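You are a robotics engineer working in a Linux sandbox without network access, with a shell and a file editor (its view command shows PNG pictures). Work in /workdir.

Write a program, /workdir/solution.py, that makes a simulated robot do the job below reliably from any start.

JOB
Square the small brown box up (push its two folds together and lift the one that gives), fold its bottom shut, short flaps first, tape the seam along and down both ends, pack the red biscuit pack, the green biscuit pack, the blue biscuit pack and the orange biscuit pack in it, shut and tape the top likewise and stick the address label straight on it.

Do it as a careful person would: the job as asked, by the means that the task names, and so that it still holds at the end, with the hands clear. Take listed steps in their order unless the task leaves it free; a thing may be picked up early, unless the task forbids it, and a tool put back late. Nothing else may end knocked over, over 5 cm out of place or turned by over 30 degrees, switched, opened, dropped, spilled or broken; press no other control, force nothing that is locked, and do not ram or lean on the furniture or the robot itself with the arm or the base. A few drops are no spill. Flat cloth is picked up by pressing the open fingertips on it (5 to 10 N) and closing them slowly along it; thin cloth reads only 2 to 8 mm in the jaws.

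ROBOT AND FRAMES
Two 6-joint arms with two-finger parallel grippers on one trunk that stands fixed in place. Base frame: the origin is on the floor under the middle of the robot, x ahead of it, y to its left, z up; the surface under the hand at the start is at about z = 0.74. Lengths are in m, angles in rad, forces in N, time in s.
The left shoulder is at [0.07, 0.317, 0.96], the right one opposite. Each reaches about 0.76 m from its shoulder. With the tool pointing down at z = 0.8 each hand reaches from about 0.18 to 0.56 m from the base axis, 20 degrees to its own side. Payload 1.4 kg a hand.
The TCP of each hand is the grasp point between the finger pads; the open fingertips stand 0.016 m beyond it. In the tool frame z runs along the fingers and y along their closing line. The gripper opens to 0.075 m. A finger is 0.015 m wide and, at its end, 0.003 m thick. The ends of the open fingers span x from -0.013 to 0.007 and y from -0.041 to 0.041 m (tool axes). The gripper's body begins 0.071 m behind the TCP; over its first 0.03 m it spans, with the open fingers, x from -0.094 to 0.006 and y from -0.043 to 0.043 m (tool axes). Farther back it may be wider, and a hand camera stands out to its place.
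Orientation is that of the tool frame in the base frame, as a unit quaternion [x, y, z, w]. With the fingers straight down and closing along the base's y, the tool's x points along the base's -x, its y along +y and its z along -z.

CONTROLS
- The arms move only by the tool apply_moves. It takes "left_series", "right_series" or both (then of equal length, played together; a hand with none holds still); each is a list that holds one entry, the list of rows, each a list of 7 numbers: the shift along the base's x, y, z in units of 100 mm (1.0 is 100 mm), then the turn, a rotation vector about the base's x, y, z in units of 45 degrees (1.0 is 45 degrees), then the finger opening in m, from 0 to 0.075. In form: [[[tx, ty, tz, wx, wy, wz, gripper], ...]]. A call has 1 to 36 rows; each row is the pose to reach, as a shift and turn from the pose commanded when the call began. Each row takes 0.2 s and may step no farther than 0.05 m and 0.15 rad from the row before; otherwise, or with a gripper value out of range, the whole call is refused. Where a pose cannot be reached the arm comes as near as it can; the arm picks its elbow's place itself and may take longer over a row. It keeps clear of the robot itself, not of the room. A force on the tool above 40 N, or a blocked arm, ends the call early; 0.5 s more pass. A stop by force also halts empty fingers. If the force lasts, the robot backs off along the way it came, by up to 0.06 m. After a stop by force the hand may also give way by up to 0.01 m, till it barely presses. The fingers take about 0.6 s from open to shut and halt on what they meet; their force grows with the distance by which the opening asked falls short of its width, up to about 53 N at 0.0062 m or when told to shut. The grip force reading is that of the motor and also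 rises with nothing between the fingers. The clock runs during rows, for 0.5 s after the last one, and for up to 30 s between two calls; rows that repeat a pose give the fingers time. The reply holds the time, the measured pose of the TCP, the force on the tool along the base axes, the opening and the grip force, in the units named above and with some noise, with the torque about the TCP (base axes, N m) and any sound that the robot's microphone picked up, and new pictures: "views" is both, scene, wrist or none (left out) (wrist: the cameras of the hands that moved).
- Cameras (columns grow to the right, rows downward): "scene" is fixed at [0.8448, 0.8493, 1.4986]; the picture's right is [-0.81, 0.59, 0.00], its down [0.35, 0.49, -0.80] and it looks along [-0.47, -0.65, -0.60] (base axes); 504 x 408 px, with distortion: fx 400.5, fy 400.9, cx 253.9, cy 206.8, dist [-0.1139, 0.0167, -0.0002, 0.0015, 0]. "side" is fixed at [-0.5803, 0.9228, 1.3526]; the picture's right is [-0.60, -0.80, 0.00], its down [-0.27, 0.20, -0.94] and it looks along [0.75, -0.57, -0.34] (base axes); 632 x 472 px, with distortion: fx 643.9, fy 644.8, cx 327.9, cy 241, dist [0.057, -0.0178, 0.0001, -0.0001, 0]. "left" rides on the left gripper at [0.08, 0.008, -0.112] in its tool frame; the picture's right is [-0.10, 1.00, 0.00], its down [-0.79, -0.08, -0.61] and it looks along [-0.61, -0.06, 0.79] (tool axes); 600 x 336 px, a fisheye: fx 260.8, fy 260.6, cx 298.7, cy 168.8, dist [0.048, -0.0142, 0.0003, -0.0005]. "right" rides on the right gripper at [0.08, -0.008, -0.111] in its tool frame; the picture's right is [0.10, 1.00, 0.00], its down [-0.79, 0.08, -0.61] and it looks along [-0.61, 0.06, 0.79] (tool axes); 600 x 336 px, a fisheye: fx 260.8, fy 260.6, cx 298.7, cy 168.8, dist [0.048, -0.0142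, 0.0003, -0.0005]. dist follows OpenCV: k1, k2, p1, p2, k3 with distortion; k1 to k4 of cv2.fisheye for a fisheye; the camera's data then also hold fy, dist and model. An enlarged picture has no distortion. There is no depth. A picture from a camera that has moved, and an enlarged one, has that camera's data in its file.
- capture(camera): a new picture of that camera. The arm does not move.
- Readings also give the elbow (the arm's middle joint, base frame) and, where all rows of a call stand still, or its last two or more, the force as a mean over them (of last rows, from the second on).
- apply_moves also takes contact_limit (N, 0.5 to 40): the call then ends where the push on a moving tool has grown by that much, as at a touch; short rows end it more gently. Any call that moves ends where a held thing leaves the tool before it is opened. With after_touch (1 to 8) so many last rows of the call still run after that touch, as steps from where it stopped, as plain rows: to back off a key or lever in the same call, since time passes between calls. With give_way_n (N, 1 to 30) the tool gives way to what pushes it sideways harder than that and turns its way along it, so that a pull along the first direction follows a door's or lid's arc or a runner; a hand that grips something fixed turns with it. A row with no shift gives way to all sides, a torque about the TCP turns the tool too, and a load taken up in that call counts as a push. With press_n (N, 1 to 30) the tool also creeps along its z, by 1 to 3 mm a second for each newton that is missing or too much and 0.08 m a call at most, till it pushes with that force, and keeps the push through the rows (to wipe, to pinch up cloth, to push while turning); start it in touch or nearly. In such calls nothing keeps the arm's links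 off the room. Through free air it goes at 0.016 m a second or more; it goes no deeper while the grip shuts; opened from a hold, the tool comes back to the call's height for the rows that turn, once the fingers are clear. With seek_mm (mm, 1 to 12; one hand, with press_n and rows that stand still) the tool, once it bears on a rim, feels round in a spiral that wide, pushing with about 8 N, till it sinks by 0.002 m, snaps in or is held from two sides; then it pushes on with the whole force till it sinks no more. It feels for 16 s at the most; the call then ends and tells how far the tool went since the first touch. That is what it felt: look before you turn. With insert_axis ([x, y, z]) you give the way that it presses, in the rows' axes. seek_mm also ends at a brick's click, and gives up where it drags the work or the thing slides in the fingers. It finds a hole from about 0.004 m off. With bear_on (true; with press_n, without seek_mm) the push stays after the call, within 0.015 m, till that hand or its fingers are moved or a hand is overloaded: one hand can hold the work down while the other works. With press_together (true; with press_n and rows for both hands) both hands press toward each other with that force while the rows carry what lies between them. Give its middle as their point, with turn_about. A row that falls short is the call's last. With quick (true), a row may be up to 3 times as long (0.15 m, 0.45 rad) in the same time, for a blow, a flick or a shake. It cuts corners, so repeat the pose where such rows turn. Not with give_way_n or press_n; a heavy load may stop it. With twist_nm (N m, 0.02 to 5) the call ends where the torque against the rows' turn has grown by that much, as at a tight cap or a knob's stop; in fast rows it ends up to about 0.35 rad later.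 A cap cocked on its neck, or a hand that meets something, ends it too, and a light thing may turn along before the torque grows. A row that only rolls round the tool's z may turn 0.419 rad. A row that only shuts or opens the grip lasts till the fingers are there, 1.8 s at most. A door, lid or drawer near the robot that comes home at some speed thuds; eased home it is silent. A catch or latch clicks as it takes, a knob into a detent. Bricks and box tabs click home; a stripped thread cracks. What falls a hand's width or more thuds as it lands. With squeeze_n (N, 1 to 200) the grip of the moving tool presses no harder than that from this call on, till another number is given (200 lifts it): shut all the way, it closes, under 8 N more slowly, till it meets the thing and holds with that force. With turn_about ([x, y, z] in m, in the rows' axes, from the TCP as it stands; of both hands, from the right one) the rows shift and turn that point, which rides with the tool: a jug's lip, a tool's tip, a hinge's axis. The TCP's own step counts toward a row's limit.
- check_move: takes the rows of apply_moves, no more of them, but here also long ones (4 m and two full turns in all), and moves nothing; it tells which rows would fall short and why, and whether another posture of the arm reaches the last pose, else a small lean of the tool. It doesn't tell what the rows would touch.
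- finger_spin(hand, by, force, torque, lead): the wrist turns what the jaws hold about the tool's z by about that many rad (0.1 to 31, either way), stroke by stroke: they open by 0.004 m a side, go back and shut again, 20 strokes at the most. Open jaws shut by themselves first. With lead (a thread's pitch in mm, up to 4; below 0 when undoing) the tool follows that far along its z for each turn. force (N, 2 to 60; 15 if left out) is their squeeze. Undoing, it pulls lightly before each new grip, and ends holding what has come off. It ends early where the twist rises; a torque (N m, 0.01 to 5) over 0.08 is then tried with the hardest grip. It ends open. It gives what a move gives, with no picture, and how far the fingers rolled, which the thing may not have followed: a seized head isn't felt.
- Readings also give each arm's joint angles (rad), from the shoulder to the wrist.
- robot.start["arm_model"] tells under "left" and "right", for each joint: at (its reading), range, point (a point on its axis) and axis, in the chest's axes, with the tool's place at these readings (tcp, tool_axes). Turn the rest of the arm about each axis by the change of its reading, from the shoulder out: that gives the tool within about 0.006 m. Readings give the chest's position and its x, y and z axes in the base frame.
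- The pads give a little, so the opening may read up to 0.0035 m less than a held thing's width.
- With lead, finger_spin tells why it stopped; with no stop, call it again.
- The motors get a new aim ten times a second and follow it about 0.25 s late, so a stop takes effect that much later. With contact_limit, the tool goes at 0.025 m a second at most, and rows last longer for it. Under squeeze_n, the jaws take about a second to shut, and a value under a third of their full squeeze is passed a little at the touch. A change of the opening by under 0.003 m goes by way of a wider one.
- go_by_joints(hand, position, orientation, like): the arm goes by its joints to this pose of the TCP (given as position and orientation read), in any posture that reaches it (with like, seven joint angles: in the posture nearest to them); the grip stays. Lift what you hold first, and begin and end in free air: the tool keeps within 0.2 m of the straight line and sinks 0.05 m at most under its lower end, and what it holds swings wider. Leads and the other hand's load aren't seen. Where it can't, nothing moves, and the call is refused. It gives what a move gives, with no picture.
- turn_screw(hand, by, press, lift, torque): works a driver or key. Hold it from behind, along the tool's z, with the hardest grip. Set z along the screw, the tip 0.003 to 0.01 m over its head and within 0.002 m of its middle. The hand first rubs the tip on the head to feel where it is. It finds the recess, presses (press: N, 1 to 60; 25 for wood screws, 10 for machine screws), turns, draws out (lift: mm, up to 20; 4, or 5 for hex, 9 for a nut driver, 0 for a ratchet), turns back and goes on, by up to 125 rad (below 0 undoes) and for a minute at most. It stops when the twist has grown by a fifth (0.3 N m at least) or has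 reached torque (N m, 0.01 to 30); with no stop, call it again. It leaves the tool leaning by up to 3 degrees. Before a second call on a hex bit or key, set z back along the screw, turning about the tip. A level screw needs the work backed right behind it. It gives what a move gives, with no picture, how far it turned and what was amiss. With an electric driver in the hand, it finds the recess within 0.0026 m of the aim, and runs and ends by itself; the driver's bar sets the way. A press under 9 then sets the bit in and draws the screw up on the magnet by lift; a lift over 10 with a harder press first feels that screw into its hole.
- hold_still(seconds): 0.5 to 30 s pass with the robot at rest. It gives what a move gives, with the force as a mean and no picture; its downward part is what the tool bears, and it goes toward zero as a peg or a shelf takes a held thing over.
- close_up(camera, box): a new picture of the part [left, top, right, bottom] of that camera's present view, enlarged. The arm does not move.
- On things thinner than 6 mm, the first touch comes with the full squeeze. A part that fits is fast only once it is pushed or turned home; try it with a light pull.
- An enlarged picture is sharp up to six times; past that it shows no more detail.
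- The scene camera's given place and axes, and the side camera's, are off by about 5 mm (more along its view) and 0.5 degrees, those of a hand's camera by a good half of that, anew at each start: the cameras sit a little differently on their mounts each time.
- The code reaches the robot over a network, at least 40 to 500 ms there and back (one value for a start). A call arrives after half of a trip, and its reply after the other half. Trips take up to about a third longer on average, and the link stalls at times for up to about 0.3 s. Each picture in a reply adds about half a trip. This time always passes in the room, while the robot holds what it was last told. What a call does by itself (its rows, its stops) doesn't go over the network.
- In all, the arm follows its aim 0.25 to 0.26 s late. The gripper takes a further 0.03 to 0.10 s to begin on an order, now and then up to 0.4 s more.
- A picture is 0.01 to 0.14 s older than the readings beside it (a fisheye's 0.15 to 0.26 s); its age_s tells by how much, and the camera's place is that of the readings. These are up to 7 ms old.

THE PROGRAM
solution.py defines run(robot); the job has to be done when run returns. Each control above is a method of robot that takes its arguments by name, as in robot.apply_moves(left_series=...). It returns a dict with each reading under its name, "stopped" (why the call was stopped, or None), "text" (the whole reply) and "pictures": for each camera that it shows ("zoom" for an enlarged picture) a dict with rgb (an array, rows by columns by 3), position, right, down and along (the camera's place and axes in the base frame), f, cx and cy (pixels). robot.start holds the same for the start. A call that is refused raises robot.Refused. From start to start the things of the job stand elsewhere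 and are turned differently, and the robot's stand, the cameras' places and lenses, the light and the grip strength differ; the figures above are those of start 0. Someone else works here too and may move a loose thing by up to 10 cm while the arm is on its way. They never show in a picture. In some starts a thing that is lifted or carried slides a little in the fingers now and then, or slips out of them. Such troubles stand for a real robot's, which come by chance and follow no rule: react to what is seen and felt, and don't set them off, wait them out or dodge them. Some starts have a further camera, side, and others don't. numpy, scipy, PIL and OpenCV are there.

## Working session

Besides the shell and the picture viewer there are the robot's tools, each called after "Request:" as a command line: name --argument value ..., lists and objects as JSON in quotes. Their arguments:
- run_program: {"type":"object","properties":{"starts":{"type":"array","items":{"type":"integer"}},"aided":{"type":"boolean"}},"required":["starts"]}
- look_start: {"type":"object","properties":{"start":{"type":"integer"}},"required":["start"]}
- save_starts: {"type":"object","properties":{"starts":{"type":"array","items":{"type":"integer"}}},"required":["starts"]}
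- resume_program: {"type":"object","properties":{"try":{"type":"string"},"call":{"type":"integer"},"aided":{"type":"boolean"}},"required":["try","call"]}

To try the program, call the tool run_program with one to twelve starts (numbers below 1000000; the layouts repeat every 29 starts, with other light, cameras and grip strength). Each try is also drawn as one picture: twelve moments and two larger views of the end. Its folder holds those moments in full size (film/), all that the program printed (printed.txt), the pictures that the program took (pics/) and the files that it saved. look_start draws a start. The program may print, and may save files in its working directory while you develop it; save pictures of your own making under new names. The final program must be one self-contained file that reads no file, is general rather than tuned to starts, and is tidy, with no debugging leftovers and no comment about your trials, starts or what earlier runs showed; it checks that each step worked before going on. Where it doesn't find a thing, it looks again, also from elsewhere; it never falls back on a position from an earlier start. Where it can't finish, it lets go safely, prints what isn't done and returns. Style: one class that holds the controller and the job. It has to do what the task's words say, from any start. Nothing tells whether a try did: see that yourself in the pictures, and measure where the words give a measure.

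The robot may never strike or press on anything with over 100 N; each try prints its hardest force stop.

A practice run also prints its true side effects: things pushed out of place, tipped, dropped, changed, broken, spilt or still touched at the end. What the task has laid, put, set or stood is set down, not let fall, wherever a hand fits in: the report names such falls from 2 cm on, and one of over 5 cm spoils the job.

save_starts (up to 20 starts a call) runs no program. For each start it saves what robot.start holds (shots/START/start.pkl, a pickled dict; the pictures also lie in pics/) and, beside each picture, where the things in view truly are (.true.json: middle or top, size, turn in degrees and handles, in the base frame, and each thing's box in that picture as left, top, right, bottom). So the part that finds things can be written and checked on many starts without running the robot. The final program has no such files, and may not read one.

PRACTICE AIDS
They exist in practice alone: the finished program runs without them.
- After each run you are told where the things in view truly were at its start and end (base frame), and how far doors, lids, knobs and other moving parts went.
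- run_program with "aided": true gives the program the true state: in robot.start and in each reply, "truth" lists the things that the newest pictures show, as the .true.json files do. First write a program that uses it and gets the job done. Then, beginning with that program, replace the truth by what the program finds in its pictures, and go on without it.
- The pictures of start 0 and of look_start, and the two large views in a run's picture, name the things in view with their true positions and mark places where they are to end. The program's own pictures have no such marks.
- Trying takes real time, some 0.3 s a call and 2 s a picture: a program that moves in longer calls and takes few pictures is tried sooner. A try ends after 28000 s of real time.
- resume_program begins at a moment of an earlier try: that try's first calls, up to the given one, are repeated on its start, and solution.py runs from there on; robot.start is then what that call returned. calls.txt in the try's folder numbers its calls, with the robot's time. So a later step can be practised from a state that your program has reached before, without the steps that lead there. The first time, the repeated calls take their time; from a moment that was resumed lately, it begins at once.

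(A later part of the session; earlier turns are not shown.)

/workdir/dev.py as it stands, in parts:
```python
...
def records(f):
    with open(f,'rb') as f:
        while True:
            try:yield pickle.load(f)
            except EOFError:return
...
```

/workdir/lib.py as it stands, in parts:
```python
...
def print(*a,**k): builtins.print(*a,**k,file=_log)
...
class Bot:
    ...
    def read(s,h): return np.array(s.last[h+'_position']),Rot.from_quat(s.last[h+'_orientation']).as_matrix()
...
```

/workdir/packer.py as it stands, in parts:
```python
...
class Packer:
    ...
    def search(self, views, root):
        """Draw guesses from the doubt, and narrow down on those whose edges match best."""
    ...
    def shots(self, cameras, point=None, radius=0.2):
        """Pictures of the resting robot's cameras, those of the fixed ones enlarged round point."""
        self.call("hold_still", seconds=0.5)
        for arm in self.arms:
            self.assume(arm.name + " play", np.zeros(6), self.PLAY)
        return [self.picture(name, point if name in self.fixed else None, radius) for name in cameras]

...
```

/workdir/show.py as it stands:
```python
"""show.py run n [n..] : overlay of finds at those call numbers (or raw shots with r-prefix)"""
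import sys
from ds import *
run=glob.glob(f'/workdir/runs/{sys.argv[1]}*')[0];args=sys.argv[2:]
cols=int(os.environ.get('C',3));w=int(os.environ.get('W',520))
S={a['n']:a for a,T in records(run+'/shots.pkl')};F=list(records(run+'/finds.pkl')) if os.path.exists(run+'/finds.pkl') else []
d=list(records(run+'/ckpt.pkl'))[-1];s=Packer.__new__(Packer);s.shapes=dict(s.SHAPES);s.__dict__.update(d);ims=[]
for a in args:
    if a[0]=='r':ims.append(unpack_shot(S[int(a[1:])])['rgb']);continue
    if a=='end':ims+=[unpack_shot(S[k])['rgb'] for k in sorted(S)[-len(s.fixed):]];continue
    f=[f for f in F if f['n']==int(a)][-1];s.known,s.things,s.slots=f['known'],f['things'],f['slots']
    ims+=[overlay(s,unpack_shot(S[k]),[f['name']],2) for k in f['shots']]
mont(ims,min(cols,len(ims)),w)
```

View /workdir/pics/a.png

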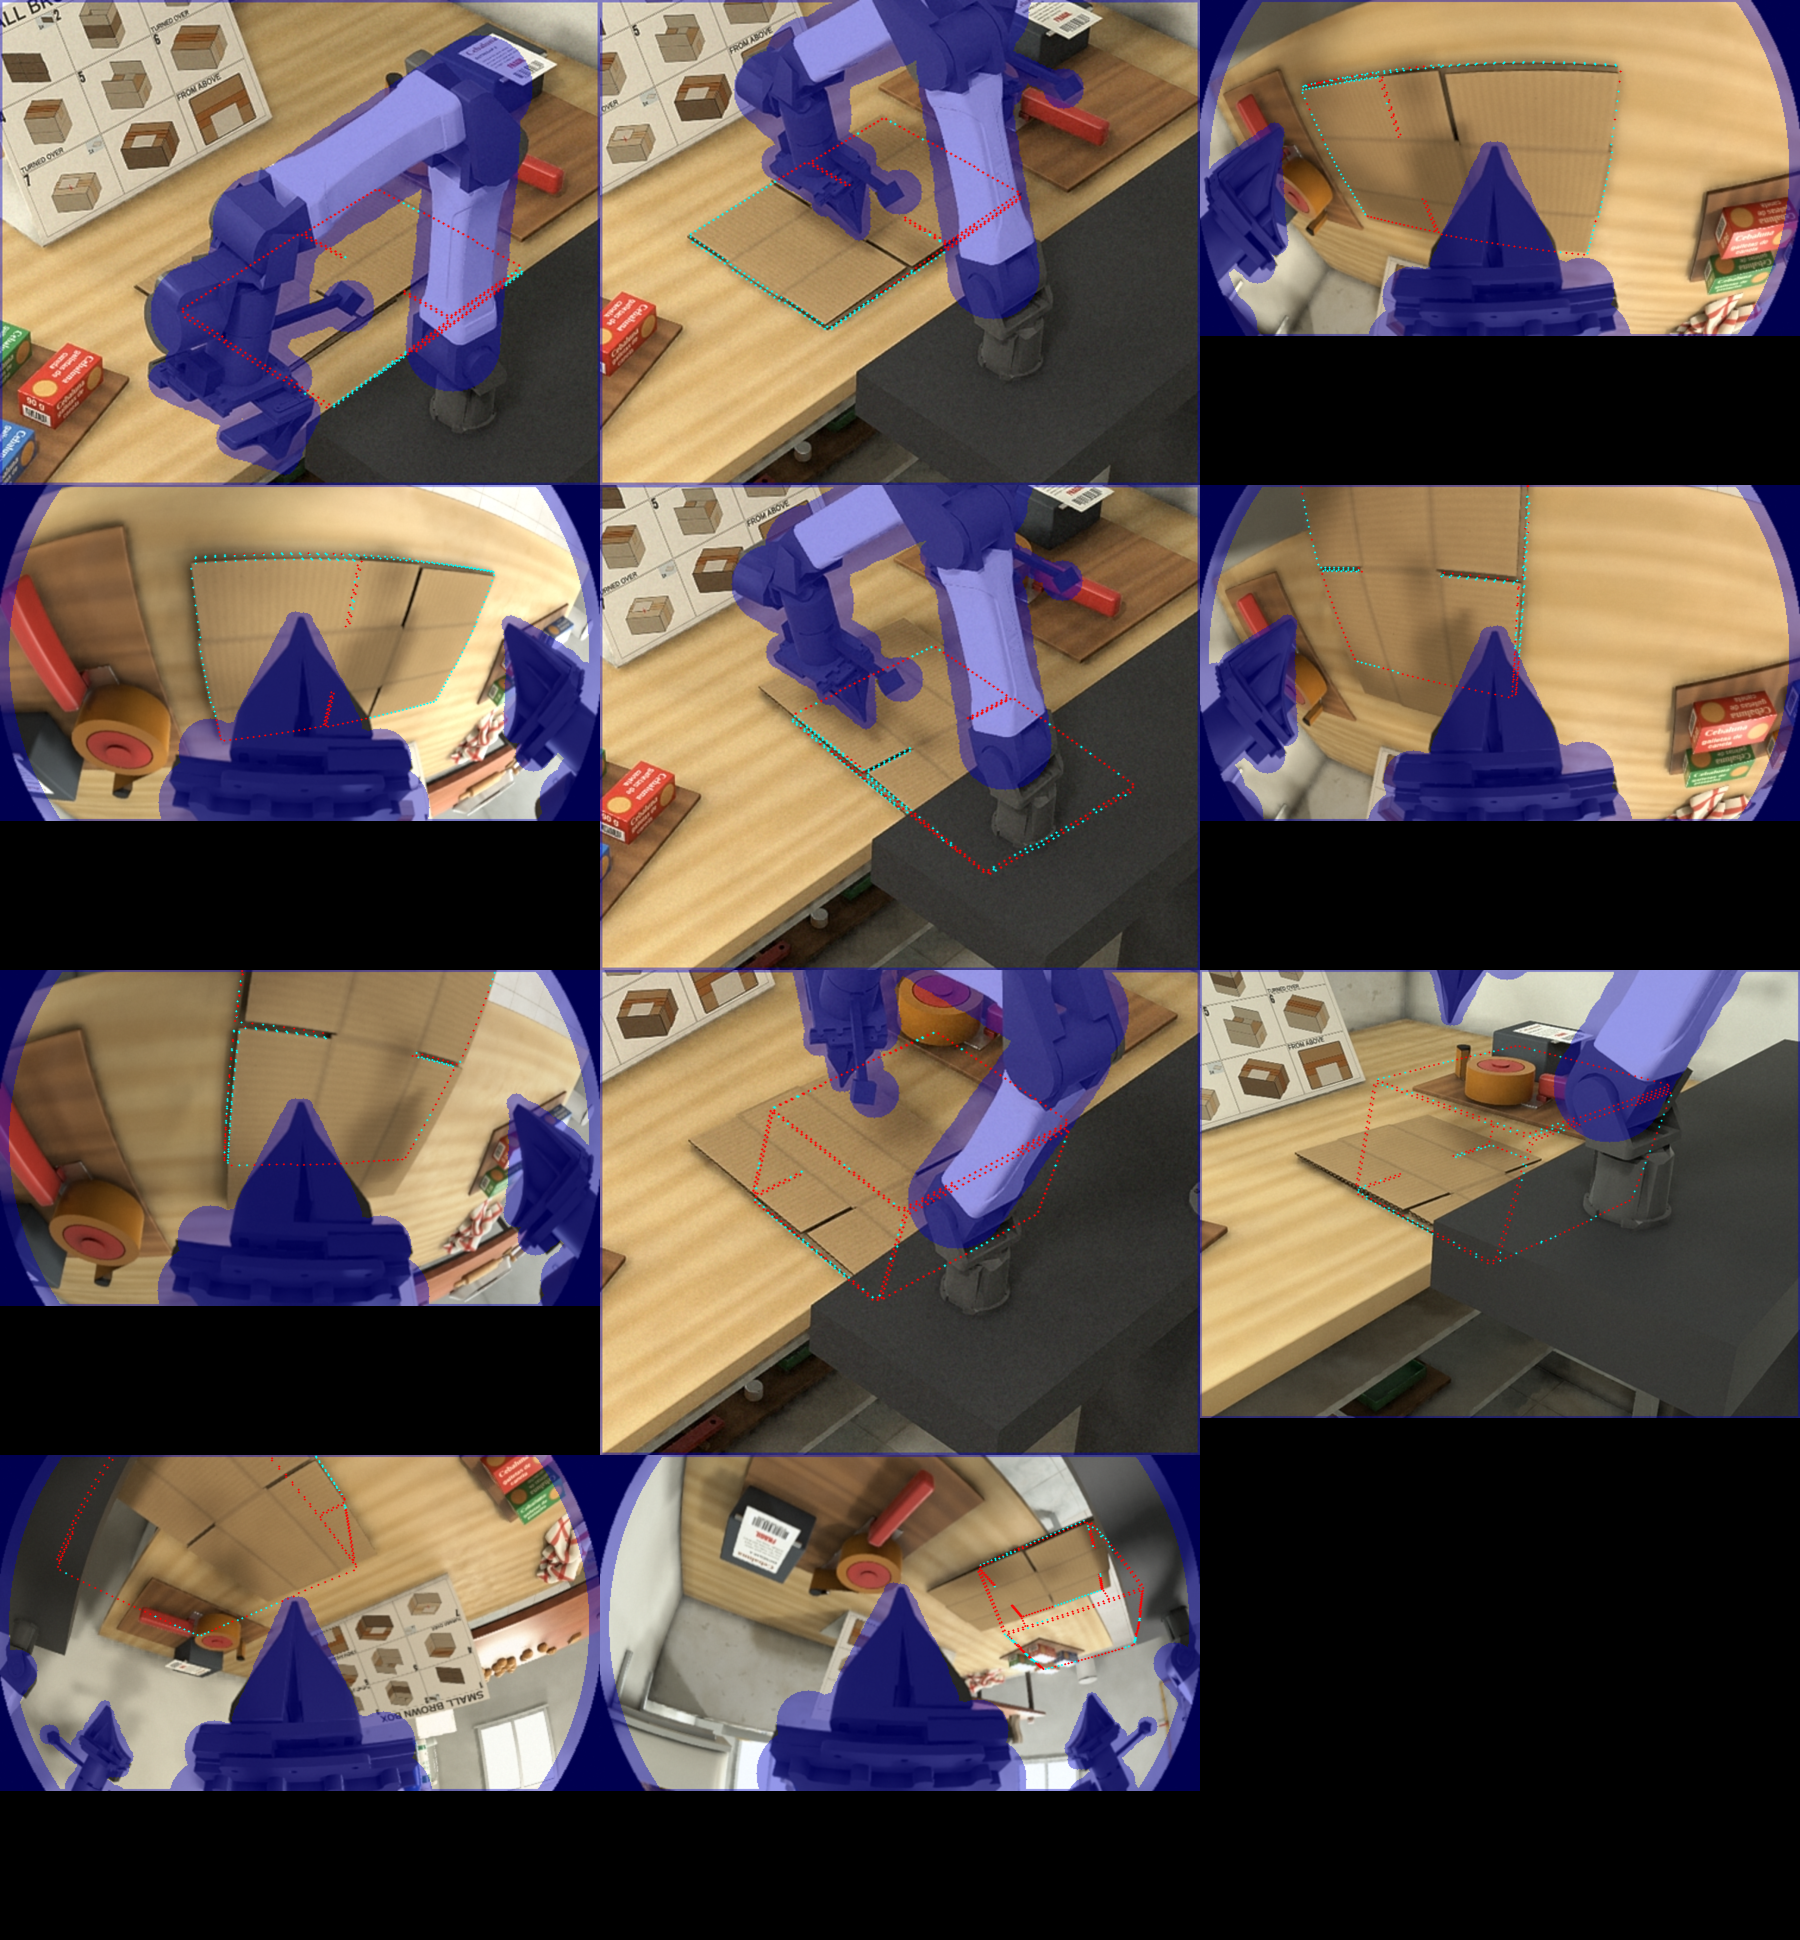

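```bash
cd /workdir && head -24 runs/073_start47/calls.txt | cut -c1-260; python3 - <<'E'
from ds import *
S={a['n']:a for a,T in records('runs/073_start47/shots.pkl')}
for n in sorted(S)[:9]:print(n,S[n]['name'],S[n]['joints'])
E
```

```text
1 1.2 s go_by_joints
2 2.6 s go_by_joints
3 3.6 s hold_still
4 3.7 s close_up
5 8.0 s go_by_joints
6 9.0 s go_by_joints
7 10.0 s hold_still
8 10.1 s close_up
9 10.2 s close_up
10 10.3 s capture
11 10.3 s capture
12 34.5 s go_by_joints
13 35.4 s go_by_joints
14 37.0 s hold_still
15 37.1 s close_up
16 47.6 s hold_still
17 47.8 s close_up
18 57.3 s apply_moves
19 58.3 s hold_still
20 58.4 s capture
21 62.7 s apply_moves
22 63.7 s hold_still
23 63.8 s capture
24 70.2 s apply_moves
4 scene {'left': array([-1.468,  0.026,  1.744,  1.152,  1.583,  0.019]), 'right': array([-0.148, -0.354,  1.943,  1.283,  1.58 , -0.002])}
8 scene {'left': array([ 0.115, -0.384,  2.063,  1.075,  1.381, -0.44 ]), 'right': array([ 0.12 , -0.384,  2.063,  1.075,  1.386, -0.436])}
9 side {'left': array([ 0.115, -0.384,  2.063,  1.075,  1.381, -0.44 ]), 'right': array([ 0.12 , -0.384,  2.063,  1.075,  1.386, -0.436])}
10 left {'left': array([ 0.115, -0.384,  2.063,  1.075,  1.381, -0.44 ]), 'right': array([ 0.12 , -0.384,  2.063,  1.075,  1.386, -0.436])}
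11 right {'left': array([ 0.115, -0.384,  2.063,  1.075,  1.381, -0.44 ]), 'right': array([ 0.12 , -0.384,  2.063,  1.075,  1.386, -0.436])}
15 scene {'left': array([-1.466, -0.002,  1.775,  1.129,  1.571,  0.021]), 'right': array([-0.145, -0.382,  1.984,  1.293,  1.564, -0.009])}
17 scene {'left': array([-1.466,  0.   ,  1.772,  1.129,  1.571,  0.021]), 'right': array([-0.147, -0.382,  1.981,  1.293,  1.564, -0.009])}
20 left {'left': array([-0.176, -0.18 ,  2.281,  0.593,  1.133, -0.447]), 'right': array([-0.147, -0.382,  1.977,  1.293,  1.566, -0.007])}
23 left {'left': array([-0.176,  0.614,  1.738,  1.316,  0.525,  0.096]), 'right': array([-0.147, -0.382,  1.976,  1.293,  1.566, -0.007])}
```

```bash
cd /workdir && python3 - <<'E'
from ds import *
seen={}
for r in sorted(glob.glob('runs/0[67]*_start*')):
    if not os.path.exists(r+'/ckpt.pkl'):continue
    n=int(r.split('start')[1])
    if n in seen:continue
    d=next(records(r+'/ckpt.pkl'))
    if 'lenses' not in d:continue
    seen[n]=1
    L=d['lenses'];print(n,n%29,np.round(L['scene']['position'],2),round(L['scene']['f']),L['scene']['rgb'].shape[:2],np.round(L['side']['position'],2) if 'side' in L else '')
E
cat ds.py
```

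```text
3 3 [0.22 0.85 1.55] 317 (408, 504) [-0.23  1.68  1.27]
0 0 [0.84 0.85 1.5 ] 400 (408, 504) [-0.58  0.92  1.35]
1 1 [0.96 1.01 1.69] 493 (408, 504) [-0.48  0.88  1.4 ]
2 2 [0.09 0.88 1.92] 449 (408, 504) [0.12 0.96 1.18]
5 5 [0.78 0.55 1.67] 346 (408, 504) [-0.27  1.06  1.28]
4 4 [0.26 0.94 1.47] 380 (408, 504) [0.21 1.74 1.54]
6 6 [0.24 0.86 1.58] 331 (408, 504) [-0.78  1.24  1.49]
10 10 [0.93 0.22 1.74] 352 (408, 504) [-0.23  0.76  1.26]
11 11 [1.04 0.37 1.69] 347 (408, 504) [ 0.28 -0.2   1.94]
7 7 [0.25 0.71 1.7 ] 318 (408, 504) [0.18 1.04 1.19]
9 9 [0.31 0.59 1.77] 303 (408, 504) [0.13 1.32 1.16]
29 0 [1.21 0.35 2.01] 458 (408, 504) [-0.57  1.37  1.53]
30 1 [1.02 0.49 1.57] 368 (408, 504) [-0.37  1.01  1.28]
31 2 [0.34 0.64 1.73] 321 (408, 504) [0.06 1.3  1.27]
32 3 [0.19 0.73 1.69] 315 (408, 504) [-0.25  1.27  1.13]
33 4 [0.39 0.71 1.73] 339 (408, 504) [-0.07  1.31  1.28]
34 5 [0.22 0.79 1.54] 361 (408, 504) [1.18 0.66 1.26]
35 6 [0.17 0.66 1.74] 345 (408, 504) [-0.22  0.86  1.09]
36 7 [0.9  0.74 1.5 ] 369 (408, 504) [-0.11  0.87  1.31]
37 8 [ 0.19 -0.47  1.77] 328 (408, 504) [1.2  1.12 1.37]
38 9 [0.85 0.63 1.62] 373 (408, 504) [0.01 1.26 1.13]
39 10 [0.88 0.63 1.56] 380 (408, 504) [-0.21  0.78  1.27]
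40 11 [0.58 0.84 1.5 ] 340 (408, 504) [ 0.2  -0.36  1.88]
61 3 [ 1.01 -0.03  1.75] 327 (408, 504) [0.1  0.98 1.27]
12 12 [0.53 0.98 1.46] 376 (408, 504) [0.46 1.73 1.62]
13 13 [1.45 0.67 2.08] 494 (408, 504) [-0.24  1.17  1.21]
14 14 [0.15 0.64 1.67] 351 (408, 504) [0.86 0.86 1.3 ]
15 15 [0.29 0.74 1.8 ] 294 (408, 504) [0.32 1.16 1.2 ]
16 16 [0.84 0.53 1.64] 388 (408, 504) [0.08 0.88 1.09]
17 17 [1.   0.64 1.58] 367 (408, 504) [-0.47  0.87  1.39]
18 18 [0.15 0.74 1.73] 334 (408, 504) [-0.17  1.36  1.29]
60 2 [0.08 0.73 1.63] 327 (408, 504) [1.06 0.87 1.3 ]
62 4 [0.17 1.49 1.97] 494 (408, 504) [0.02 1.31 1.37]
63 5 [0.19 0.65 1.73] 370 (408, 504) [-0.14  0.88  1.12]
65 7 [1.11 0.24 1.6 ] 353 (408, 504) [-0.    0.97  1.19]
67 9 [0.3  1.06 1.76] 416 (408, 504) [-0.13  2.05  1.66]
42 13 [0.99 0.41 1.55] 356 (408, 504) [-0.1   0.85  1.14]
44 15 [0.47 1.04 1.48] 365 (408, 504) [0.32 1.81 1.61]
73 15 [0.44 1.01 1.54] 355 (408, 504) [-0.21  1.33  1.35]
41 12 [0.13 0.78 2.08] 389 (408, 504) [0.4  1.08 1.13]
43 14 [ 1.24 -0.12  1.56] 331 (408, 504) [0.03 0.91 1.1 ]
45 16 [0.76 0.63 1.59] 354 (408, 504) [-0.3   0.98  1.41]
46 17 [0.19 0.58 1.76] 358 (408, 504) [1.14 0.85 1.19]
47 18 [-0.82  1.53  2.23] 494 (408, 504) [-0.2   0.93  1.17]
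64 6 [1.18 0.32 1.62] 335 (408, 504) [-0.13  0.88  1.24]
from dev import *
import glob
def dataset(run):
    return [(unpack_shot(a),T) for a,T in records(f'/workdir/runs/{run}/shots.pkl')]
def mont(ims,cols,w,path='/workdir/pics/a.png'):
    ims=[cv2.resize(im,(w,int(w*im.shape[0]/im.shape[1])),interpolation=cv2.INTER_AREA if im.shape[1]>w else cv2.INTER_CUBIC) for im in ims]
    h=max(i.shape[0] for i in ims);ims=[np.pad(i,((0,h-i.shape[0]),(0,0),(0,0))) for i in ims]
    ims+=[np.zeros_like(ims[0])]*(-len(ims)%cols)
    cv2.imwrite(path,np.vstack([np.hstack(ims[i:i+cols]) for i in range(0,len(ims),cols)])[...,::-1])
class FakeRobot:
    def __init__(s,n): s.start=pickle.load(open(f'/workdir/shots/{n}/start.pkl','rb'))
def truth_known(T):
    """my parameters from the truth of a flat start"""
    K={}
    f=np.array(T['small brown box']['centre']);b=np.array(T['small brown box back wall']['centre']);v=b-f
    K['box']=[*(f+b)[:2]/2,.7462,T['small brown box']['yaw']+90+(180 if abs(wrap(heading(v)-T['small brown box']['yaw']))>90 else 0),-90,0,-88]+[0]*8
    for c in Packer.PACKS:t=T[c+' biscuit pack'];K[c]=[*t['centre'],wrap(t['yaw']-90,180),0,0]
    t=T['pack board'];K['pack board']=[*t['centre'],wrap(t['yaw'],180),0,0]
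    t=T['tape board'];K['tape board']=[*t['centre'],wrap(t['yaw']+90,180),0,0]
    t=T['address label'];K['feeder']=[*t['centre'],wrap(t['yaw']+90,180),0,0]
    t=T['red tape gun'];H=np.array(t['handles'][0]);K['gun']=[*H,heading(t['centre']-H)-10.3,0,0]
    return {k:np.array(v,float) for k,v in K.items()}
def overlay(s,shot,names,k=1,shade=True):
    im=shot['rgb'].copy();s.edges(shot)
    if shade:im[shot['work']['clear']==0]=(im[shot['work']['clear']==0]*.6+[0,0,80]).astype(np.uint8)
    im=cv2.resize(im,None,fx=k,fy=k,interpolation=cv2.INTER_CUBIC)
    v=s.linear(shot,names,names)
    if len(v.pixel)<3:return im
    miss,st=s.misses(v,0,2.5)
    for p,ok in zip(v.pixel,(st>.25)&(abs(miss)<1.6)):
        cv2.circle(im,tuple(np.round(((p+.5)*k-.5)*16).astype(int).tolist()),12*k,(0,255,255) if ok else (255,0,0),-1,cv2.LINE_AA,4)
    return im

def start_truth(n):
    T={}
    for f in glob.glob(f'/workdir/shots/{n}/pics/*.true.json'):T.update({t['name']:t for t in json.load(open(f))['things']})
    return T
def full_truth(n):
    T=start_truth(n)
    if n in(0,3,7,9,10):
        for a,t in records(f'/workdir/runs/056_start{n}/shots.pkl'):
            for k in t:T.setdefault(k,t[k])
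    L=np.array(T['address label']['centre']);y=T['address label']['yaw'];Q=rz(y+90)
    T.setdefault('tape board',{'centre':L*FLAT+Q@[-.045,.08,.744],'yaw':y})
    T.setdefault('red tape gun',{'centre':L*FLAT+Q@[-.046,.162,.777],'handles':[L*FLAT+Q@[-.138,.137,.777]]})
    P=[T[c+' biscuit pack'] for c in Packer.PACKS]
    T.setdefault('pack board',{'centre':np.mean([p['centre'] for p in P],0)*FLAT+.744*UP,'yaw':np.mean([p['yaw'] for p in P])-90})
    return T
def found(run,n,i=0):
    run=glob.glob(f'/workdir/runs/{run}*')[0]
    S={a['n']:a for a,T in records(f'{run}/shots.pkl')};f=[f for f in records(f'{run}/finds.pkl') if f['n']==n][-1]
    d=list(records(f'{run}/ckpt.pkl'))[-1];s=Packer.__new__(Packer);s.shapes=dict(s.SHAPES);s.__dict__.update(d);s.known,s.things,s.slots=f['known'],f['things'],f['slots']
    return s,[unpack_shot(S[k]) for k in f['shots']],f
```

```bash
cd /workdir && python3 - <<'E'
import glob,re,collections
D=collections.defaultdict(list);seen=set()
for r in sorted(glob.glob('runs/06[49]*_start*')+glob.glob('runs/07*_start*'),reverse=True):
    n=int(r.split('start')[1])
    try:L=open(r+'/log.txt').read()
    except:continue
    if n in seen or '== 0 ' not in L:continue
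    seen.add(n)
    for l in L.split('== 1 ')[0].split('\n'):
        m=re.search(r'find (\w+(?: board)?) (\w+) ([\d.]+)',l)
        if m:
            e=re.search(r'err \[([-\d.]+) ([-\d.]+)',l);err=(float(e[1])**2+float(e[2])**2)**.5 if e else -1
            D[m[1]].append((float(m[3]),n,round(err),m[2]))
for k,v in D.items():print(k,len(v),sorted(v)[:9])
E
```

```text
gun 36 [(0.0, 47, 106, 's'), (0.64, 18, 14, 's'), (0.64, 36, 17, 's'), (0.65, 39, 11, 's'), (0.66, 62, 4, 's'), (0.67, 15, 15, 's'), (0.67, 67, 11, 's'), (0.68, 30, 3, 's'), (0.68, 32, 5, 's')]
feeder 36 [(0.73, 61, 11, 'r'), (0.87, 45, 6, 's'), (0.91, 12, 19, 's'), (0.91, 47, 4, 's'), (0.92, 16, 6, 's'), (0.92, 39, 14, 's'), (0.92, 43, 8, 's'), (0.92, 61, 7, 's'), (0.92, 64, 5, 's')]
tape board 35 [(0.72, 61, 7, 's'), (0.74, 65, 13, 's'), (0.75, 41, 8, 's'), (0.78, 7, 16, 's'), (0.78, 17, 12, 's'), (0.8, 42, 20, 's'), (0.81, 14, 4, 's'), (0.81, 43, 7, 's'), (0.81, 45, 6, 's')]
box 37 [(0.0, 15, -1, 's'), (0.0, 73, -1, 's'), (0.6, 47, -1, 's'), (0.79, 14, 6, 's'), (0.8, 7, -1, 's'), (0.8, 40, 79, 's'), (0.8, 45, 84, 's'), (0.81, 16, 85, 's'), (0.83, 15, 10, 'sslr')]
red 35 [(0.65, 17, 6, 's'), (0.67, 39, 11, 's'), (0.74, 37, 21, 's'), (0.75, 12, 5, 's'), (0.75, 34, 4, 's'), (0.75, 36, 12, 's'), (0.75, 63, 3, 's'), (0.77, 46, 4, 's'), (0.78, 16, 5, 's')]
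green 35 [(0.7, 37, 23, 's'), (0.71, 17, 8, 's'), (0.71, 30, 3, 's'), (0.71, 34, 4, 's'), (0.75, 7, 7, 's'), (0.77, 12, 4, 's'), (0.77, 39, 11, 's'), (0.77, 40, 4, 's'), (0.77, 65, 11, 's')]
blue 35 [(0.71, 13, 11, 's'), (0.73, 43, 10, 's'), (0.76, 42, 10, 's'), (0.77, 14, 6, 's'), (0.77, 36, 14, 's'), (0.77, 39, 12, 's'), (0.78, 63, 2, 's'), (0.79, 7, 8, 's'), (0.79, 17, 7, 's')]
orange 37 [(0.0, 16, 213, 's'), (0.0, 18, 226, 's'), (0.61, 47, 31, 's'), (0.66, 45, 6, 's'), (0.74, 37, 18, 's'), (0.78, 17, 8, 's'), (0.78, 35, 9, 's'), (0.78, 38, 6, 's'), (0.79, 30, 2, 's')]
pack board 35 [(0.63, 37, 22, 's'), (0.72, 64, -1, 's'), (0.75, 46, -1, 's'), (0.8, 61, 15, 's'), (0.81, 45, -1, 's'), (0.83, 31, -1, 's'), (0.83, 38, -1, 's'), (0.84, 41, -1, 's'), (0.86, 43, -1, 's')]
```

```bash
cd /workdir && sed -n '/== 8 /,$p' runs/073_start43/log.txt | cut -c1-210; tail -22 runs/073_start43/roll.txt
```

```text
== 8 pack the red pack call 357 t=769
  [360] find red l 0.85 0s at [464 390 767] ypr [-49 -0 0] | err [-5.9 2.8 -0.3] yaw -0.3 tilt 0
  [363] find red l 0.85 0s at [465 391 767] ypr [-49 -0 -0] | err [-4.8 3.6 -0.5] yaw -0.3 tilt 0
  [373] find red l 0.78 0s at [370 490 757] ypr [130 -0 -0] | err [-6.9 0.6 -2.1] yaw 1.3 tilt 0
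  [376] find red l 0.73 0s at [371 491 757] ypr [130 -0 -0] | err [-6.3 2.2 -1.8] yaw 0.9 tilt 0
  [384] find box sr 0.82 0s at [400 28 790] ypr [-0 0 -0] rack 0 up [1 3 -0 0] | err [-6 -0 0] yaw -0.1 th 90 Bb=90 Bt=1 Fb=90 Ft=0 Lb=90 Lt=2 Rt=0
  [386] find red l 0.72 0s at [397 238 968] ypr [-1 0 -1] | err [-8.8 -0.6 -3.2] yaw 0.2 tilt 1
  [394] find red sl 0.70 0s at [435 86 766] ypr [-1 1 -0] | err [-6.4 0.2 -0.1] yaw 0.8 tilt 0
== 9 pack the green pack call 394 t=840
  [397] find green l 0.84 0s at [534 321 767] ypr [-46 0 0] | err [-4.5 2.2 -0.1] yaw -0.4 tilt 0
  [400] find green l 0.85 0s at [534 323 766] ypr [-47 -0 0] | err [-3.8 3.7 -0.7] yaw -0.5 tilt 0
RETRY [402] missed the green pack:1522 grab_pack:1454 close_on:747
  [412] find green l 0.85 0s at [533 323 766] ypr [-46 -0 0] | err [-4.5 4.1 -0.8] yaw -0.2 tilt 0
  [415] find green l 0.85 0s at [535 323 766] ypr [-47 -0 1] | err [-3.5 4.0 -1.1] yaw -0.6 tilt 0
  [423] find box sr 0.80 1s at [446 114 790] ypr [3 0 -0] rack 0 up [1 2 -0 -0] | err [-6 -0 0] yaw -0.1 th 90 Bb=90 Bt=1 Ft=-1 Lb=90 Lt=1 Rt=0
  [427] find box sr 0.81 0s at [445 114 790] ypr [3 0 -0] rack 0 up [1 2 -0 -0] | err [-6 -0 0] yaw 0.0 th 90 Bt=1 Ft=-1 Lb=90 Lt=1 Rt=0
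  [429] find green l 0.81 0s at [433 322 969] ypr [-0 -0 1] | err [-8.4 -1.5 -2.2] yaw 0.9 tilt 1
  [437] find green sl 0.65 0s at [483 65 766] ypr [5 -0 0] | err [-5.8 -4.9 -0.2] yaw -0.4 tilt 0
== 10 pack the blue pack call 437 t=924
  [440] find blue l 0.85 0s at [567 493 769] ypr [-43 0 0] | err [-5.2 3.6 1.5] yaw -0.1 tilt 0
  [443] find blue l 0.87 0s at [567 494 768] ypr [-43 0 1] | err [-4.7 4.6 1.5] yaw -0.1 tilt 0
  [454] find blue l 0.84 0s at [472 585 759] ypr [197 0 -0] | err [-7.0 -1.1 -0.1] yaw -0.3 tilt 0
  [457] find blue l 0.78 0s at [473 585 760] ypr [197 0 -0] | err [-5.8 -0.9 0.7] yaw -0.1 tilt 0
  [465] find box sr 0.83 0s at [445 114 790] ypr [3 0 -0] rack 0 up [1 2 -0 -0] | err [-6 -0 -0] yaw 0.1 th 90 Bb=90 Bt=1 Fb=90 Ft=-1 Lb=90 Lt=1
  [467] find blue l 0.71 0s at [428 321 964] ypr [-0 -0 -0] | err [-8.6 -2.1 -1.6] yaw -0.1 tilt 1
  [475] find blue sl 0.65 0s at [425 168 802] ypr [2 -0 -0] | err [-3.2 0.1 36.2] yaw -0.3 tilt 0
== 11 pack the orange pack call 475 t=1003
  [478] find orange l 0.80 0s at [636 426 769] ypr [-41 -0 0] | err [-4.4 3.8 1.7] yaw 0.4 tilt 0
  [481] find orange l 0.83 0s at [636 427 768] ypr [-40 0 1] | err [-4.0 5.4 1.2] yaw 1.1 tilt 0
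  [491] find orange l 0.85 0s at [490 380 767] ypr [140 0 -0] | err [-5.0 2.1 -0.3] yaw 0.1 tilt 0
  [494] find orange l 0.85 0s at [491 381 766] ypr [140 0 0] | err [-4.2 2.7 -0.9] yaw 0.3 tilt 0
  [502] find box sr 0.00 (best 0.36) 2s at [445 114 790] ypr [3 0 -0] rack 0 up [1 2 -0 -0] | err [-109 10 -0] yaw -45.0 th 90 Bt=0 Fb=90 Ft=-1 Lb=90 Lt=1
  [506] find box rss 0.00 (best 0.51) 3s at [445 114 790] ypr [3 0 -0] rack 0 up [1 2 -0 -0] | err [-109 10 -0] yaw -45.0 th 90 Bt=0 Fb=90 Ft=-1 Lb=90 Lt=1
  [517] find box sslr 0.77 16s at [545 104 790] ypr [48 0 0] rack 1 up [0 2 -0 -0] | err [-9 -0 -0] yaw -0.3 th 90 Bb=90 Bt=0 Ft=-1 Lb=90 Lt=1
  [521] find box sr 0.83 0s at [545 104 790] ypr [48 0 0] rack 1 up [0 2 0 -0] | err [-9 -0 -0] yaw -0.2 th 90 Bt=0 Fb=90 Ft=-1 Lb=90 Lt=1
  [523] find orange l 0.78 0s at [389 245 966] ypr [0 0 1] | err [-5.6 -3.4 -3.8] yaw -0.5 tilt 1
  [531] find orange sl 0.00 (best 0.47) 0s at [570 53 766] ypr [48 0 0] | err [0.6 -9.9 -19.0] yaw -0.4 tilt 25
  [537] find orange sslr 0.56 4s at [467 107 766] ypr [49 0 -0] | err [-101.8 44.2 -19.1] yaw 0.7 tilt 25
  [537] find orange sslr 0.00 (best 0.53) 3s at [570 53 770] ypr [0 0 0] | err [0.6 -9.9 -15.0] yaw -48.0 tilt 25
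  [537] find orange sslr 0.68 3s at [564 57 791] ypr [42 -1 13] | err [-5.2 -5.6 6.0] yaw -6.1 tilt 25
== 12 fold the short top flaps call 537 t=1131
  [542] find box slr 0.77 2s at [545 103 790] ypr [47 0 -0] rack 1 up [-0 1 -1 -0] | err [-8 -0 0] yaw -0.1 th 90 Bt=-1 Ft=-1 Lt=-1 Rb=90 Rt=2
  [550] find box slr 0.73 3s at [559 130 791] ypr [58 0 -0] rack 0 up [-0 61 1 68] | err [-5 -1 1] yaw -0.3 th 90 Bb=90 Bt=1 Ft=-1 Lt=60 Rb=90 Rt=1
== 13 shut and tape the top call 550 t=1173
  [558] find box slr 0.74 1s at [428 31 790] ypr [32 -0 -0] rack 1 up [1 61 1 67] | err [-7 -1 0] yaw -0.3 th 90 Bt=1 Fb=90 Ft=2 Lb=90 Lt=60 Rt=1
  [568] find box slr 0.76 1s at [434 7 790] ypr [60 0 -0] rack 1 up [54 89 1 91] | err [-8 -1 -0] yaw 0.2 th 90 Bb=90 Bt=1 Fb=90 Ft=52 Lb=90 Lt=87 Rt=1
  [577] find box slr 0.73 1s at [437 16 789] ypr [63 -0 0] rack 1 up [30 90 92 90] | err [-7 -0 -1] yaw -0.1 th 90 Bb=90 Bt=90 Fb=90 Ft=29 Lt=90 Rb=90 Rt=1
  [585] find box slr 0.70 1s at [437 16 789] ypr [63 0 0] rack 0 up [90 88 90 88] | err [-6 -0 -1] yaw -0.1 th 90 Bb=90 Bt=90 Fb=90 Ft=90 Lb=90 Lt=90 Rt=1
  -- fetch_gun call 585
  [590] find gun sr 0.73 2s at [414 -482 777] ypr [68 0 0] | err [-5.3 -0.0 -0.0] c [95.7 11.0 0.1]
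  [596] find gun rs 0.69 0s at [413 -482 876] ypr [0 2 1] | err [-4.8 -1.1 0.6] c [96.3 12.5 -0.9]
  [601] find gun rs 0.70 0s at [480 -213 1136] ypr [-0 0 0] | err [-10.5 -0.2 1.2] c [95.9 24.3 -6.5]
  -- tape_seam call 602
  [607] find gun lrs 0.73 1s at [610 -72 1081] ypr [0 1 0] | err [-7.8 -0.4 2.2] c [96.0 25.2 -4.9]
  [612] TEXT ['heard: rip']
  [613] TEXT ['heard: rip']
  [615] TEXT ['heard: rip']
  [622] TEXT ['heard: rip']
RETRY [622] the roller is stuck seal:1399 tape_seam:131 tape_seam:1325 roll:133
  [624] TEXT ['heard: snap']
  [629] find gun rs 0.74 0s at [415 -483 878] ypr [0 0 -2] | err [-5.6 -1.9 2.8] c [97.3 13.3 -1.3]
  [636] find gun sr 0.68 2s at [415 -485 777] ypr [69 -0 0] | err [-6.3 -1.6 0.0] c [97.4 12.7 -0.0]
  [647] find box sslr 0.00 (best 0.55) 4s at [437 16 790] ypr [63 0 0] rack 0 up [0 0 0 0] | err [12 -13 0] yaw 1.3 th 90 Bt=90 Fb=90 Ft=90 Lb=90 Lt=90 Rt=1
  [647] find box sslr 0.55 3s at [417 28 791] ypr [61 0 0] rack 0 up [-16 51 -8 5] | err [-8 -1 1] yaw -0.2 th 90 Bt=90 Fb=90 Ft=90 Lb=90 Lt=90 Rt=1
  [647] find box sslr 0.00 (best 0.53) 3s at [437 16 790] ypr [63 0 0] rack 0 up [0 62 0 62] | err [12 -13 0] yaw 1.3 th 90 Bt=90 Fb=90 Ft=90 Lb=90 Lt=90 Rt=1
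  [647] find box sslr 0.57 3s at [417 28 790] ypr [61 0 -0] rack 0 up [20 85 -8 86] | err [-8 -1 1] yaw -0.0 th 90 Bt=90 Fb=90 Ft=90 Lb=90 Lt=90 Rt=1
  [647] find box sslr 0.63 3s at [417 28 790] ypr [61 0 0] rack 0 up [48 86 24 86] | err [-8 -1 1] yaw -0.1 th 90 Bt=90 Fb=90 Ft=90 Lb=90 Lt=90 Rt=1
  [647] find box sslr 0.71 3s at [417 29 790] ypr [61 -0 0] rack 0 up [64 86 86 87] | err [-8 -0 -0] yaw -0.2 th 90 Bt=90 Fb=90 Ft=90 Lb=90 Lt=90 Rt=1
  [647] find box sslr 0.83 0s at [417 29 789] ypr [61 0 0] rack 0 up [91 90 90 89] | err [-8 -1 -1] yaw -0.0 th 90 Bt=90 Fb=90 Ft=90 Lb=90 Lt=90 Rt=1
  [654] find box slr 0.71 1s at [416 30 789] ypr [61 0 0] rack 0 up [89 88 87 88] | err [-8 0 -1] yaw -0.3 th 90 Bb=90 Bt=90 Fb=90 Ft=90 Lb=90 Lt=90 Rb=90
  -- fetch_gun call 654
  [658] find gun sr 0.70 2s at [416 -485 777] ypr [70 -0 0] | err [-4.9 -1.5 0.1] c [96.9 13.1 -0.1]
  [664] find gun rs 0.72 1s at [415 -482 875] ypr [0 2 1] | err [-3.8 -0.8 -0.7] c [94.7 13.6 -0.8]
  [669] find gun rs 0.76 0s at [481 -213 1136] ypr [0 1 1] | err [-8.3 -0.2 1.6] c [95.7 23.8 -6.5]
  -- tape_seam call 670
  [675] find gun lrs 0.78 1s at [587 -63 1080] ypr [0 -0 0] | err [-8.1 -0.4 1.8] c [95.9 24.4 -4.9]
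  [680] TEXT ['heard: rip']
  [681] TEXT ['heard: rip']
  [683] TEXT ['heard: rip']
  [690] TEXT ['heard: rip']
RETRY [690] the roller is stuck seal:1399 tape_seam:131 tape_seam:1325 roll:133
  [692] TEXT ['heard: snap']
  [697] find gun rs 0.71 0s at [416 -483 876] ypr [1 0 -1] | err [-4.7 -1.1 0.5] c [96.0 13.2 -0.6]
  [704] find gun sr 0.68 2s at [414 -482 777] ypr [68 0 0] | err [-5.1 -1.1 -0.0] c [96.0 13.1 0.0]
  [715] find box sslr 0.00 (best 0.54) 4s at [416 30 790] ypr [61 0 0] rack 0 up [0 0 0 0] | err [-9 2 0] yaw -0.1 th 90 Bt=90 Fb=90 Ft=90 Lb=90 Lt=90 Rt=1
  [715] find box sslr 0.57 4s at [417 28 790] ypr [61 0 -0] rack 0 up [-16 50 -8 2] | err [-9 -0 -0] yaw -0.3 th 90 Bt=90 Fb=90 Ft=90 Lb=90 Lt=90 Rt=1
  [715] find box sslr 0.00 (best 0.54) 4s at [416 30 790] ypr [61 0 0] rack 0 up [0 62 0 62] | err [-9 2 0] yaw -0.1 th 90 Bt=90 Fb=90 Ft=90 Lb=90 Lt=90 Rt=1
  [715] find box sslr 0.55 3s at [417 28 790] ypr [61 0 0] rack 1 up [19 85 -9 86] | err [-8 -1 0] yaw 0.1 th 90 Bt=90 Fb=90 Ft=90 Lb=90 Lt=90 Rt=1
  [715] find box sslr 0.56 3s at [417 28 790] ypr [61 0 0] rack 1 up [19 86 23 86] | err [-8 -1 0] yaw 0.1 th 90 Bt=90 Fb=90 Ft=90 Lb=90 Lt=90 Rt=1
  [715] find box sslr 0.67 3s at [417 28 790] ypr [61 0 -0] rack 1 up [64 91 57 89] | err [-8 -0 -0] yaw 0.1 th 90 Bt=90 Fb=90 Ft=90 Lb=90 Lt=90 Rt=1
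  [715] find box sslr 0.85 0s at [418 28 789] ypr [61 0 0] rack 0 up [90 90 90 90] | err [-7 -0 -1] yaw 0.1 th 90 Bt=90 Fb=90 Ft=90 Lb=90 Lt=90 Rt=1
  [722] find box slr 0.72 1s at [417 29 789] ypr [62 0 0] rack -0 up [88 88 87 88] | err [-8 0 -1] yaw 0.2 th 90 Bb=90 Bt=90 Fb=90 Ft=90 Lb=90 Lt=90 Rt=1
  -- fetch_gun call 722
  [726] find gun sr 0.65 2s at [415 -482 777] ypr [69 0 0] | err [-4.1 -1.1 0.0] c [95.8 13.4 -0.0]
  [732] find gun rs 0.75 0s at [415 -481 875] ypr [1 2 2] | err [-3.1 0.1 -0.8] c [95.3 13.1 -1.3]
  [737] find gun rs 0.70 0s at [479 -215 1135] ypr [1 -1 3] | err [-8.9 -0.1 1.1] c [97.1 24.2 -6.5]
  -- tape_seam call 738
  [743] find gun lrs 0.79 1s at [587 -63 1080] ypr [0 1 -0] | err [-8.6 -1.0 2.9] c [96.0 25.2 -5.1]
  [748] TEXT ['heard: rip']
  [749] TEXT ['heard: rip']
  [751] TEXT ['heard: rip']
  [758] TEXT ['heard: rip']
RETRY [758] the roller is stuck seal:1399 tape_seam:131 tape_seam:1325 roll:133
  [760] TEXT ['heard: snap']
  [765] find gun rs 0.70 0s at [417 -483 875] ypr [2 0 -0] | err [-4.0 -1.1 -0.9] c [96.2 12.3 0.2]
  [772] find gun sr 0.73 2s at [414 -482 777] ypr [68 -0 0] | err [-5.1 0.4 0.0] c [94.9 12.2 -0.0]
  [783] find box sslr 0.00 (best 0.53) 4s at [417 29 790] ypr [62 0 0] rack 0 up [0 0 0 0] | err [-9 1 0] yaw 0.0 th 90 Bt=90 Fb=90 Ft=90 Lb=90 Lt=90 Rt=1
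  [783] find box sslr 0.55 3s at [422 25 791] ypr [62 0 0] rack -2 up [-16 49 -8 6] | err [-4 -3 1] yaw 0.2 th 90 Bt=90 Fb=90 Ft=90 Lb=90 Lt=90 Rt=1
  [783] find box sslr 0.00 (best 0.54) 3s at [417 29 790] ypr [62 0 0] rack 0 up [0 62 0 62] | err [-9 1 0] yaw 0.0 th 90 Bt=90 Fb=90 Ft=90 Lb=90 Lt=90 Rt=1
  [783] find box sslr 0.00 (best 0.53) 3s at [417 29 790] ypr [62 0 0] rack 0 up [30 80 0 80] | err [-9 1 0] yaw 0.0 th 90 Bt=90 Fb=90 Ft=90 Lb=90 Lt=90 Rt=1
  [783] find box sslr 0.00 (best 0.57) 3s at [417 29 790] ypr [62 0 0] rack 0 up [30 86 50 86] | err [-9 1 0] yaw 0.0 th 90 Bt=90 Fb=90 Ft=90 Lb=90 Lt=90 Rt=1
  [783] find box sslr 0.74 3s at [418 28 789] ypr [61 -0 -0] rack 1 up [64 85 86 86] | err [-8 0 -1] yaw -0.0 th 90 Bt=90 Fb=90 Ft=90 Lb=90 Lt=90 Rt=1
  [783] find box sslr 0.82 0s at [418 27 789] ypr [62 0 0] rack 1 up [90 90 90 89] | err [-8 -0 -0] yaw 0.1 th 90 Bt=90 Fb=90 Ft=90 Lb=90 Lt=90 Rt=1
  [790] find box slr 0.72 1s at [418 28 789] ypr [62 0 0] rack 0 up [89 88 87 88] | err [-8 0 -1] yaw 0.0 th 90 Bb=90 Bt=90 Fb=90 Ft=90 Lb=90 Lt=90 Rb=90
  -- fetch_gun call 790
  [794] find gun sr 0.66 2s at [415 -482 777] ypr [69 -0 0] | err [-3.6 0.0 0.0] c [94.8 12.8 -0.1]
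  [800] find gun rs 0.72 1s at [415 -482 877] ypr [1 2 0] | err [-3.4 0.4 -0.3] c [95.2 13.0 -1.2]
  [805] find gun rs 0.74 1s at [480 -212 1135] ypr [-0 0 0] | err [-9.8 0.3 1.6] c [96.2 24.2 -6.3]
  -- tape_seam call 806
  [811] find gun lrs 0.77 1s at [589 -64 1080] ypr [-0 0 0] | err [-8.4 -1.0 2.1] c [95.2 25.0 -5.3]
  [816] TEXT ['heard: rip']
  [817] TEXT ['heard: rip']
  [819] TEXT ['heard: rip']
  [826] TEXT ['heard: rip']
RETRY [826] the roller is stuck seal:1399 tape_seam:131 tape_seam:1325 roll:133
FAILED RuntimeError('giving up after four tries') ['attempt:1654']
[745] want -35 -39 s87 F(0, 0) got [-35 -40 1] miss [-4 8 2] 
[746] want -14 -40 s87 F(0, 0) got [-12 -40 -0] miss [-4 7 3] 
[747] want -12 -40 s87 F(1.5, 0) got [-9 -40 -0] miss [-4 7 3] 
[748] want -9 -36 s87 F(6, 0) got [-4 -38 -2] miss [-4 9 4] ['heard: rip']
[749] want -9 -26 s87 F(6, 0) got [-4 -29 -2] miss [-4 11 5] ['heard: rip']
[750] want -9 -16 s87 F(6, 0) got [-3 -17 0] miss [-4 11 5] 
[751] want -9 -6 s87 F(6, 0) got [-2 -6 -0] miss [-4 11 5] ['heard: rip']
[752] want -9 -2 s87 F(0, 0) got [-8 -1 0] miss [-4 11 5] 
[753] want -13 24 s87 F(0, 0) got [-16 27 3] miss [-1 8 3] 
[756] want 16 24 s85 F(0, 0) got [-3 31 4] miss [25 -6 -5] 
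[757] want 23 16 s85 F(0, 0) got [-2 30 4] miss [25 -6 -8] 
[813] want -35 -39 s87 F(0, 0) got [-32 -43 -1] miss [-4 8 3] 
[814] want -14 -40 s87 F(0, 0) got [-10 -40 1] miss [-4 8 3] 
[815] want -12 -40 s87 F(1.5, 0) got [-9 -40 0] miss [-4 9 2] 
[816] want -9 -36 s87 F(6, 0) got [-4 -37 -1] miss [-4 9 3] ['heard: rip']
[817] want -9 -26 s87 F(6, 0) got [-2 -27 -1] miss [-4 9 4] ['heard: rip']
[818] want -9 -16 s87 F(6, 0) got [-3 -17 -1] miss [-4 10 5] 
[819] want -9 -6 s87 F(6, 0) got [-2 -7 -0] miss [-4 11 5] ['heard: rip']
[820] want -9 -2 s87 F(0, 0) got [-7 -1 1] miss [-4 10 5] 
[821] want -13 24 s87 F(0, 0) got [-17 25 3] miss [-2 10 3] 
[824] want 16 24 s85 F(0, 0) got [-1 32 3] miss [25 -5 -4] 
[825] want 23 16 s85 F(0, 0) got [-1 30 4] miss [25 -5 -7] 
```

```bash
cd /workdir && awk -F'[][]' '$2>=394 && $2<=424 || $2>=476 && $2<=503 || $2>=538 && $2<=549' runs/073_start43/moves.txt | cut -c1-160; W=480 C=4 python3 show.py 073_start43 r396 r400 r412 r422 r464 r478 r491 r501
```

```text
[395] above:1449 L [504 291 895] e[1 -2 0] 1° w72 F[-5 -0 0]
[398] above:1449 L [505 291 835] e[-0 -3 0] 1° w72 F[-0 -1 3]
[401] close_on:740 L [505 289 805] e[-1 -7 21] 3° w72 F[5 -0 10]
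[402] close_on:746 L [507 298 852] e[1 2 -2] 0° w72 F[0 -0 -2]
[404] stand_back:776 L [503 295 959] e[-1 0 -1] 1° w72 F[-1 -0 -3]
[405] stand_back:776 R [267 -267 1029] e[-3 0 2] 1° w0 F[-1 2 -5]
[406] stand_back:778 L [278 260 1001] e[-2 -0 1] 1° w72 F[2 1 3]
[408] stand_back:778 R [281 -261 997] e[1 -1 -3] 1° w0 F[-0 -2 2]
[410] above:1449 L [502 296 894] e[-4 -0 -0] 1° w72 F[-11 -0 -3]
[413] above:1449 L [504 295 834] e[-1 -1 0] 1° w72 F[1 0 2]
[416] close_on:740 L [503 297 782] e[-3 1 -1] 1° w72 F[1 -0 4]
[417] close_on:742 L [505 298 782] e[-1 2 -2] 1° w49 F[-1 0 3]
[418] grab_pack:1457 L [506 298 860] e[0 2 -4] 1° w49 F[0 0 -4]
[419] pack:1526 L [507 299 978] e[1 3 -2] 1° w49 F[0 -0 -2]
[420] beside:1519 L [405 276 983] e[2 -1 -3] 2° w49 F[8 0 2]
[424] beside:1519 L [434 363 986] e[-2 0 -0] 1° w49 F[-9 -2 -5]
[476] above:1449 L [614 400 899] e[0 1 5] 1° w72 F[-13 -1 -2]
[479] above:1449 L [615 404 836] e[-2 0 1] 1° w72 F[0 -0 3]
[482] close_on:740 L [618 405 787] e[1 0 2] 1° w72 F[2 1 2]
[483] close_on:742 L [617 406 782] e[-0 1 -3] 1° w49 F[5 -0 4]
[484] grab_pack:1457 L [618 406 860] e[1 1 -5] 1° w49 F[0 -1 -5]
[485] bring_near:1475 L [472 358 781] e[-2 -0 -0] 1° w49 F[1 2 2]
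[486] let_go:751 L [473 358 779] e[-1 -0 -1] 1° w49 F[-1 2 4]
[487] let_go:752 L [473 359 780] e[-1 1 -1] 1° w68 F[-1 0 0]
[488] bring_near:1478 L [478 358 882] e[4 0 1] 2° w68 F[-1 0 -2]
[489] above:1449 L [471 352 896] e[2 2 1] 1° w72 F[-10 -2 -1]
[492] above:1449 L [463 349 834] e[-2 -1 -1] 1° w72 F[1 -2 2]
[495] close_on:740 L [465 350 783] e[-0 -0 -1] 1° w72 F[0 -0 4]
[496] close_on:742 L [466 350 782] e[-0 -1 -2] 1° w49 F[-0 -1 3]
[497] grab_pack:1457 L [466 350 862] e[1 -1 -2] 1° w49 F[-0 -1 -3]
[498] pack:1526 L [467 349 973] e[2 -1 -7] 1° w49 F[-4 -1 -4]
[499] beside:1519 L [427 363 983] e[-5 -1 -4] 2° w49 F[9 1 3]
[538] ready:1072 L [420 183 943] e[0 -1 -0] 0° w0 F[7 -1 1] R [591 -30 901] e[-45 -15 -42] 17° w0 F[2 -1 3] m-0.10
[543] fold_shorts:1078 L [416 183 879] e[-4 -1 -4] 1° w0 F[1 -2 3] R [496 -59 825] e[-139 -44 -58] 27° w0 F[-7 -2 0] m-0.41
[544] fold_shorts:1079 L [482 142 836] e[8 6 9] 2° w0 F[-7 4 4] R [562 -7 826] e[-19 -40 0] 22° w0 F[-0 -5 10] m-0.09
[545] fold_shorts:1080 L [464 142 871] e[-4 0 -5] 1° w0 F[6 -1 -0] R [500 -16 823] e[-88 -44 -53] 18° w0 F[3 2 -2] m-0.15
[546] fold_shorts:1082 L [416 188 957] e[-0 -1 1] 1° w0 F[5 -2 1] R [499 -28 887] e[-104 -42 -69] 24° w0 F[1 2 -4] m-0.32Traceback (most recent call last):
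  File "/workdir/show.py", line 9, in <module>
    if a[0]=='r':ims.append(unpack_shot(S[int(a[1:])])['rgb']);continue
                                        ~^^^^^^^^^^^^
KeyError: 396
```

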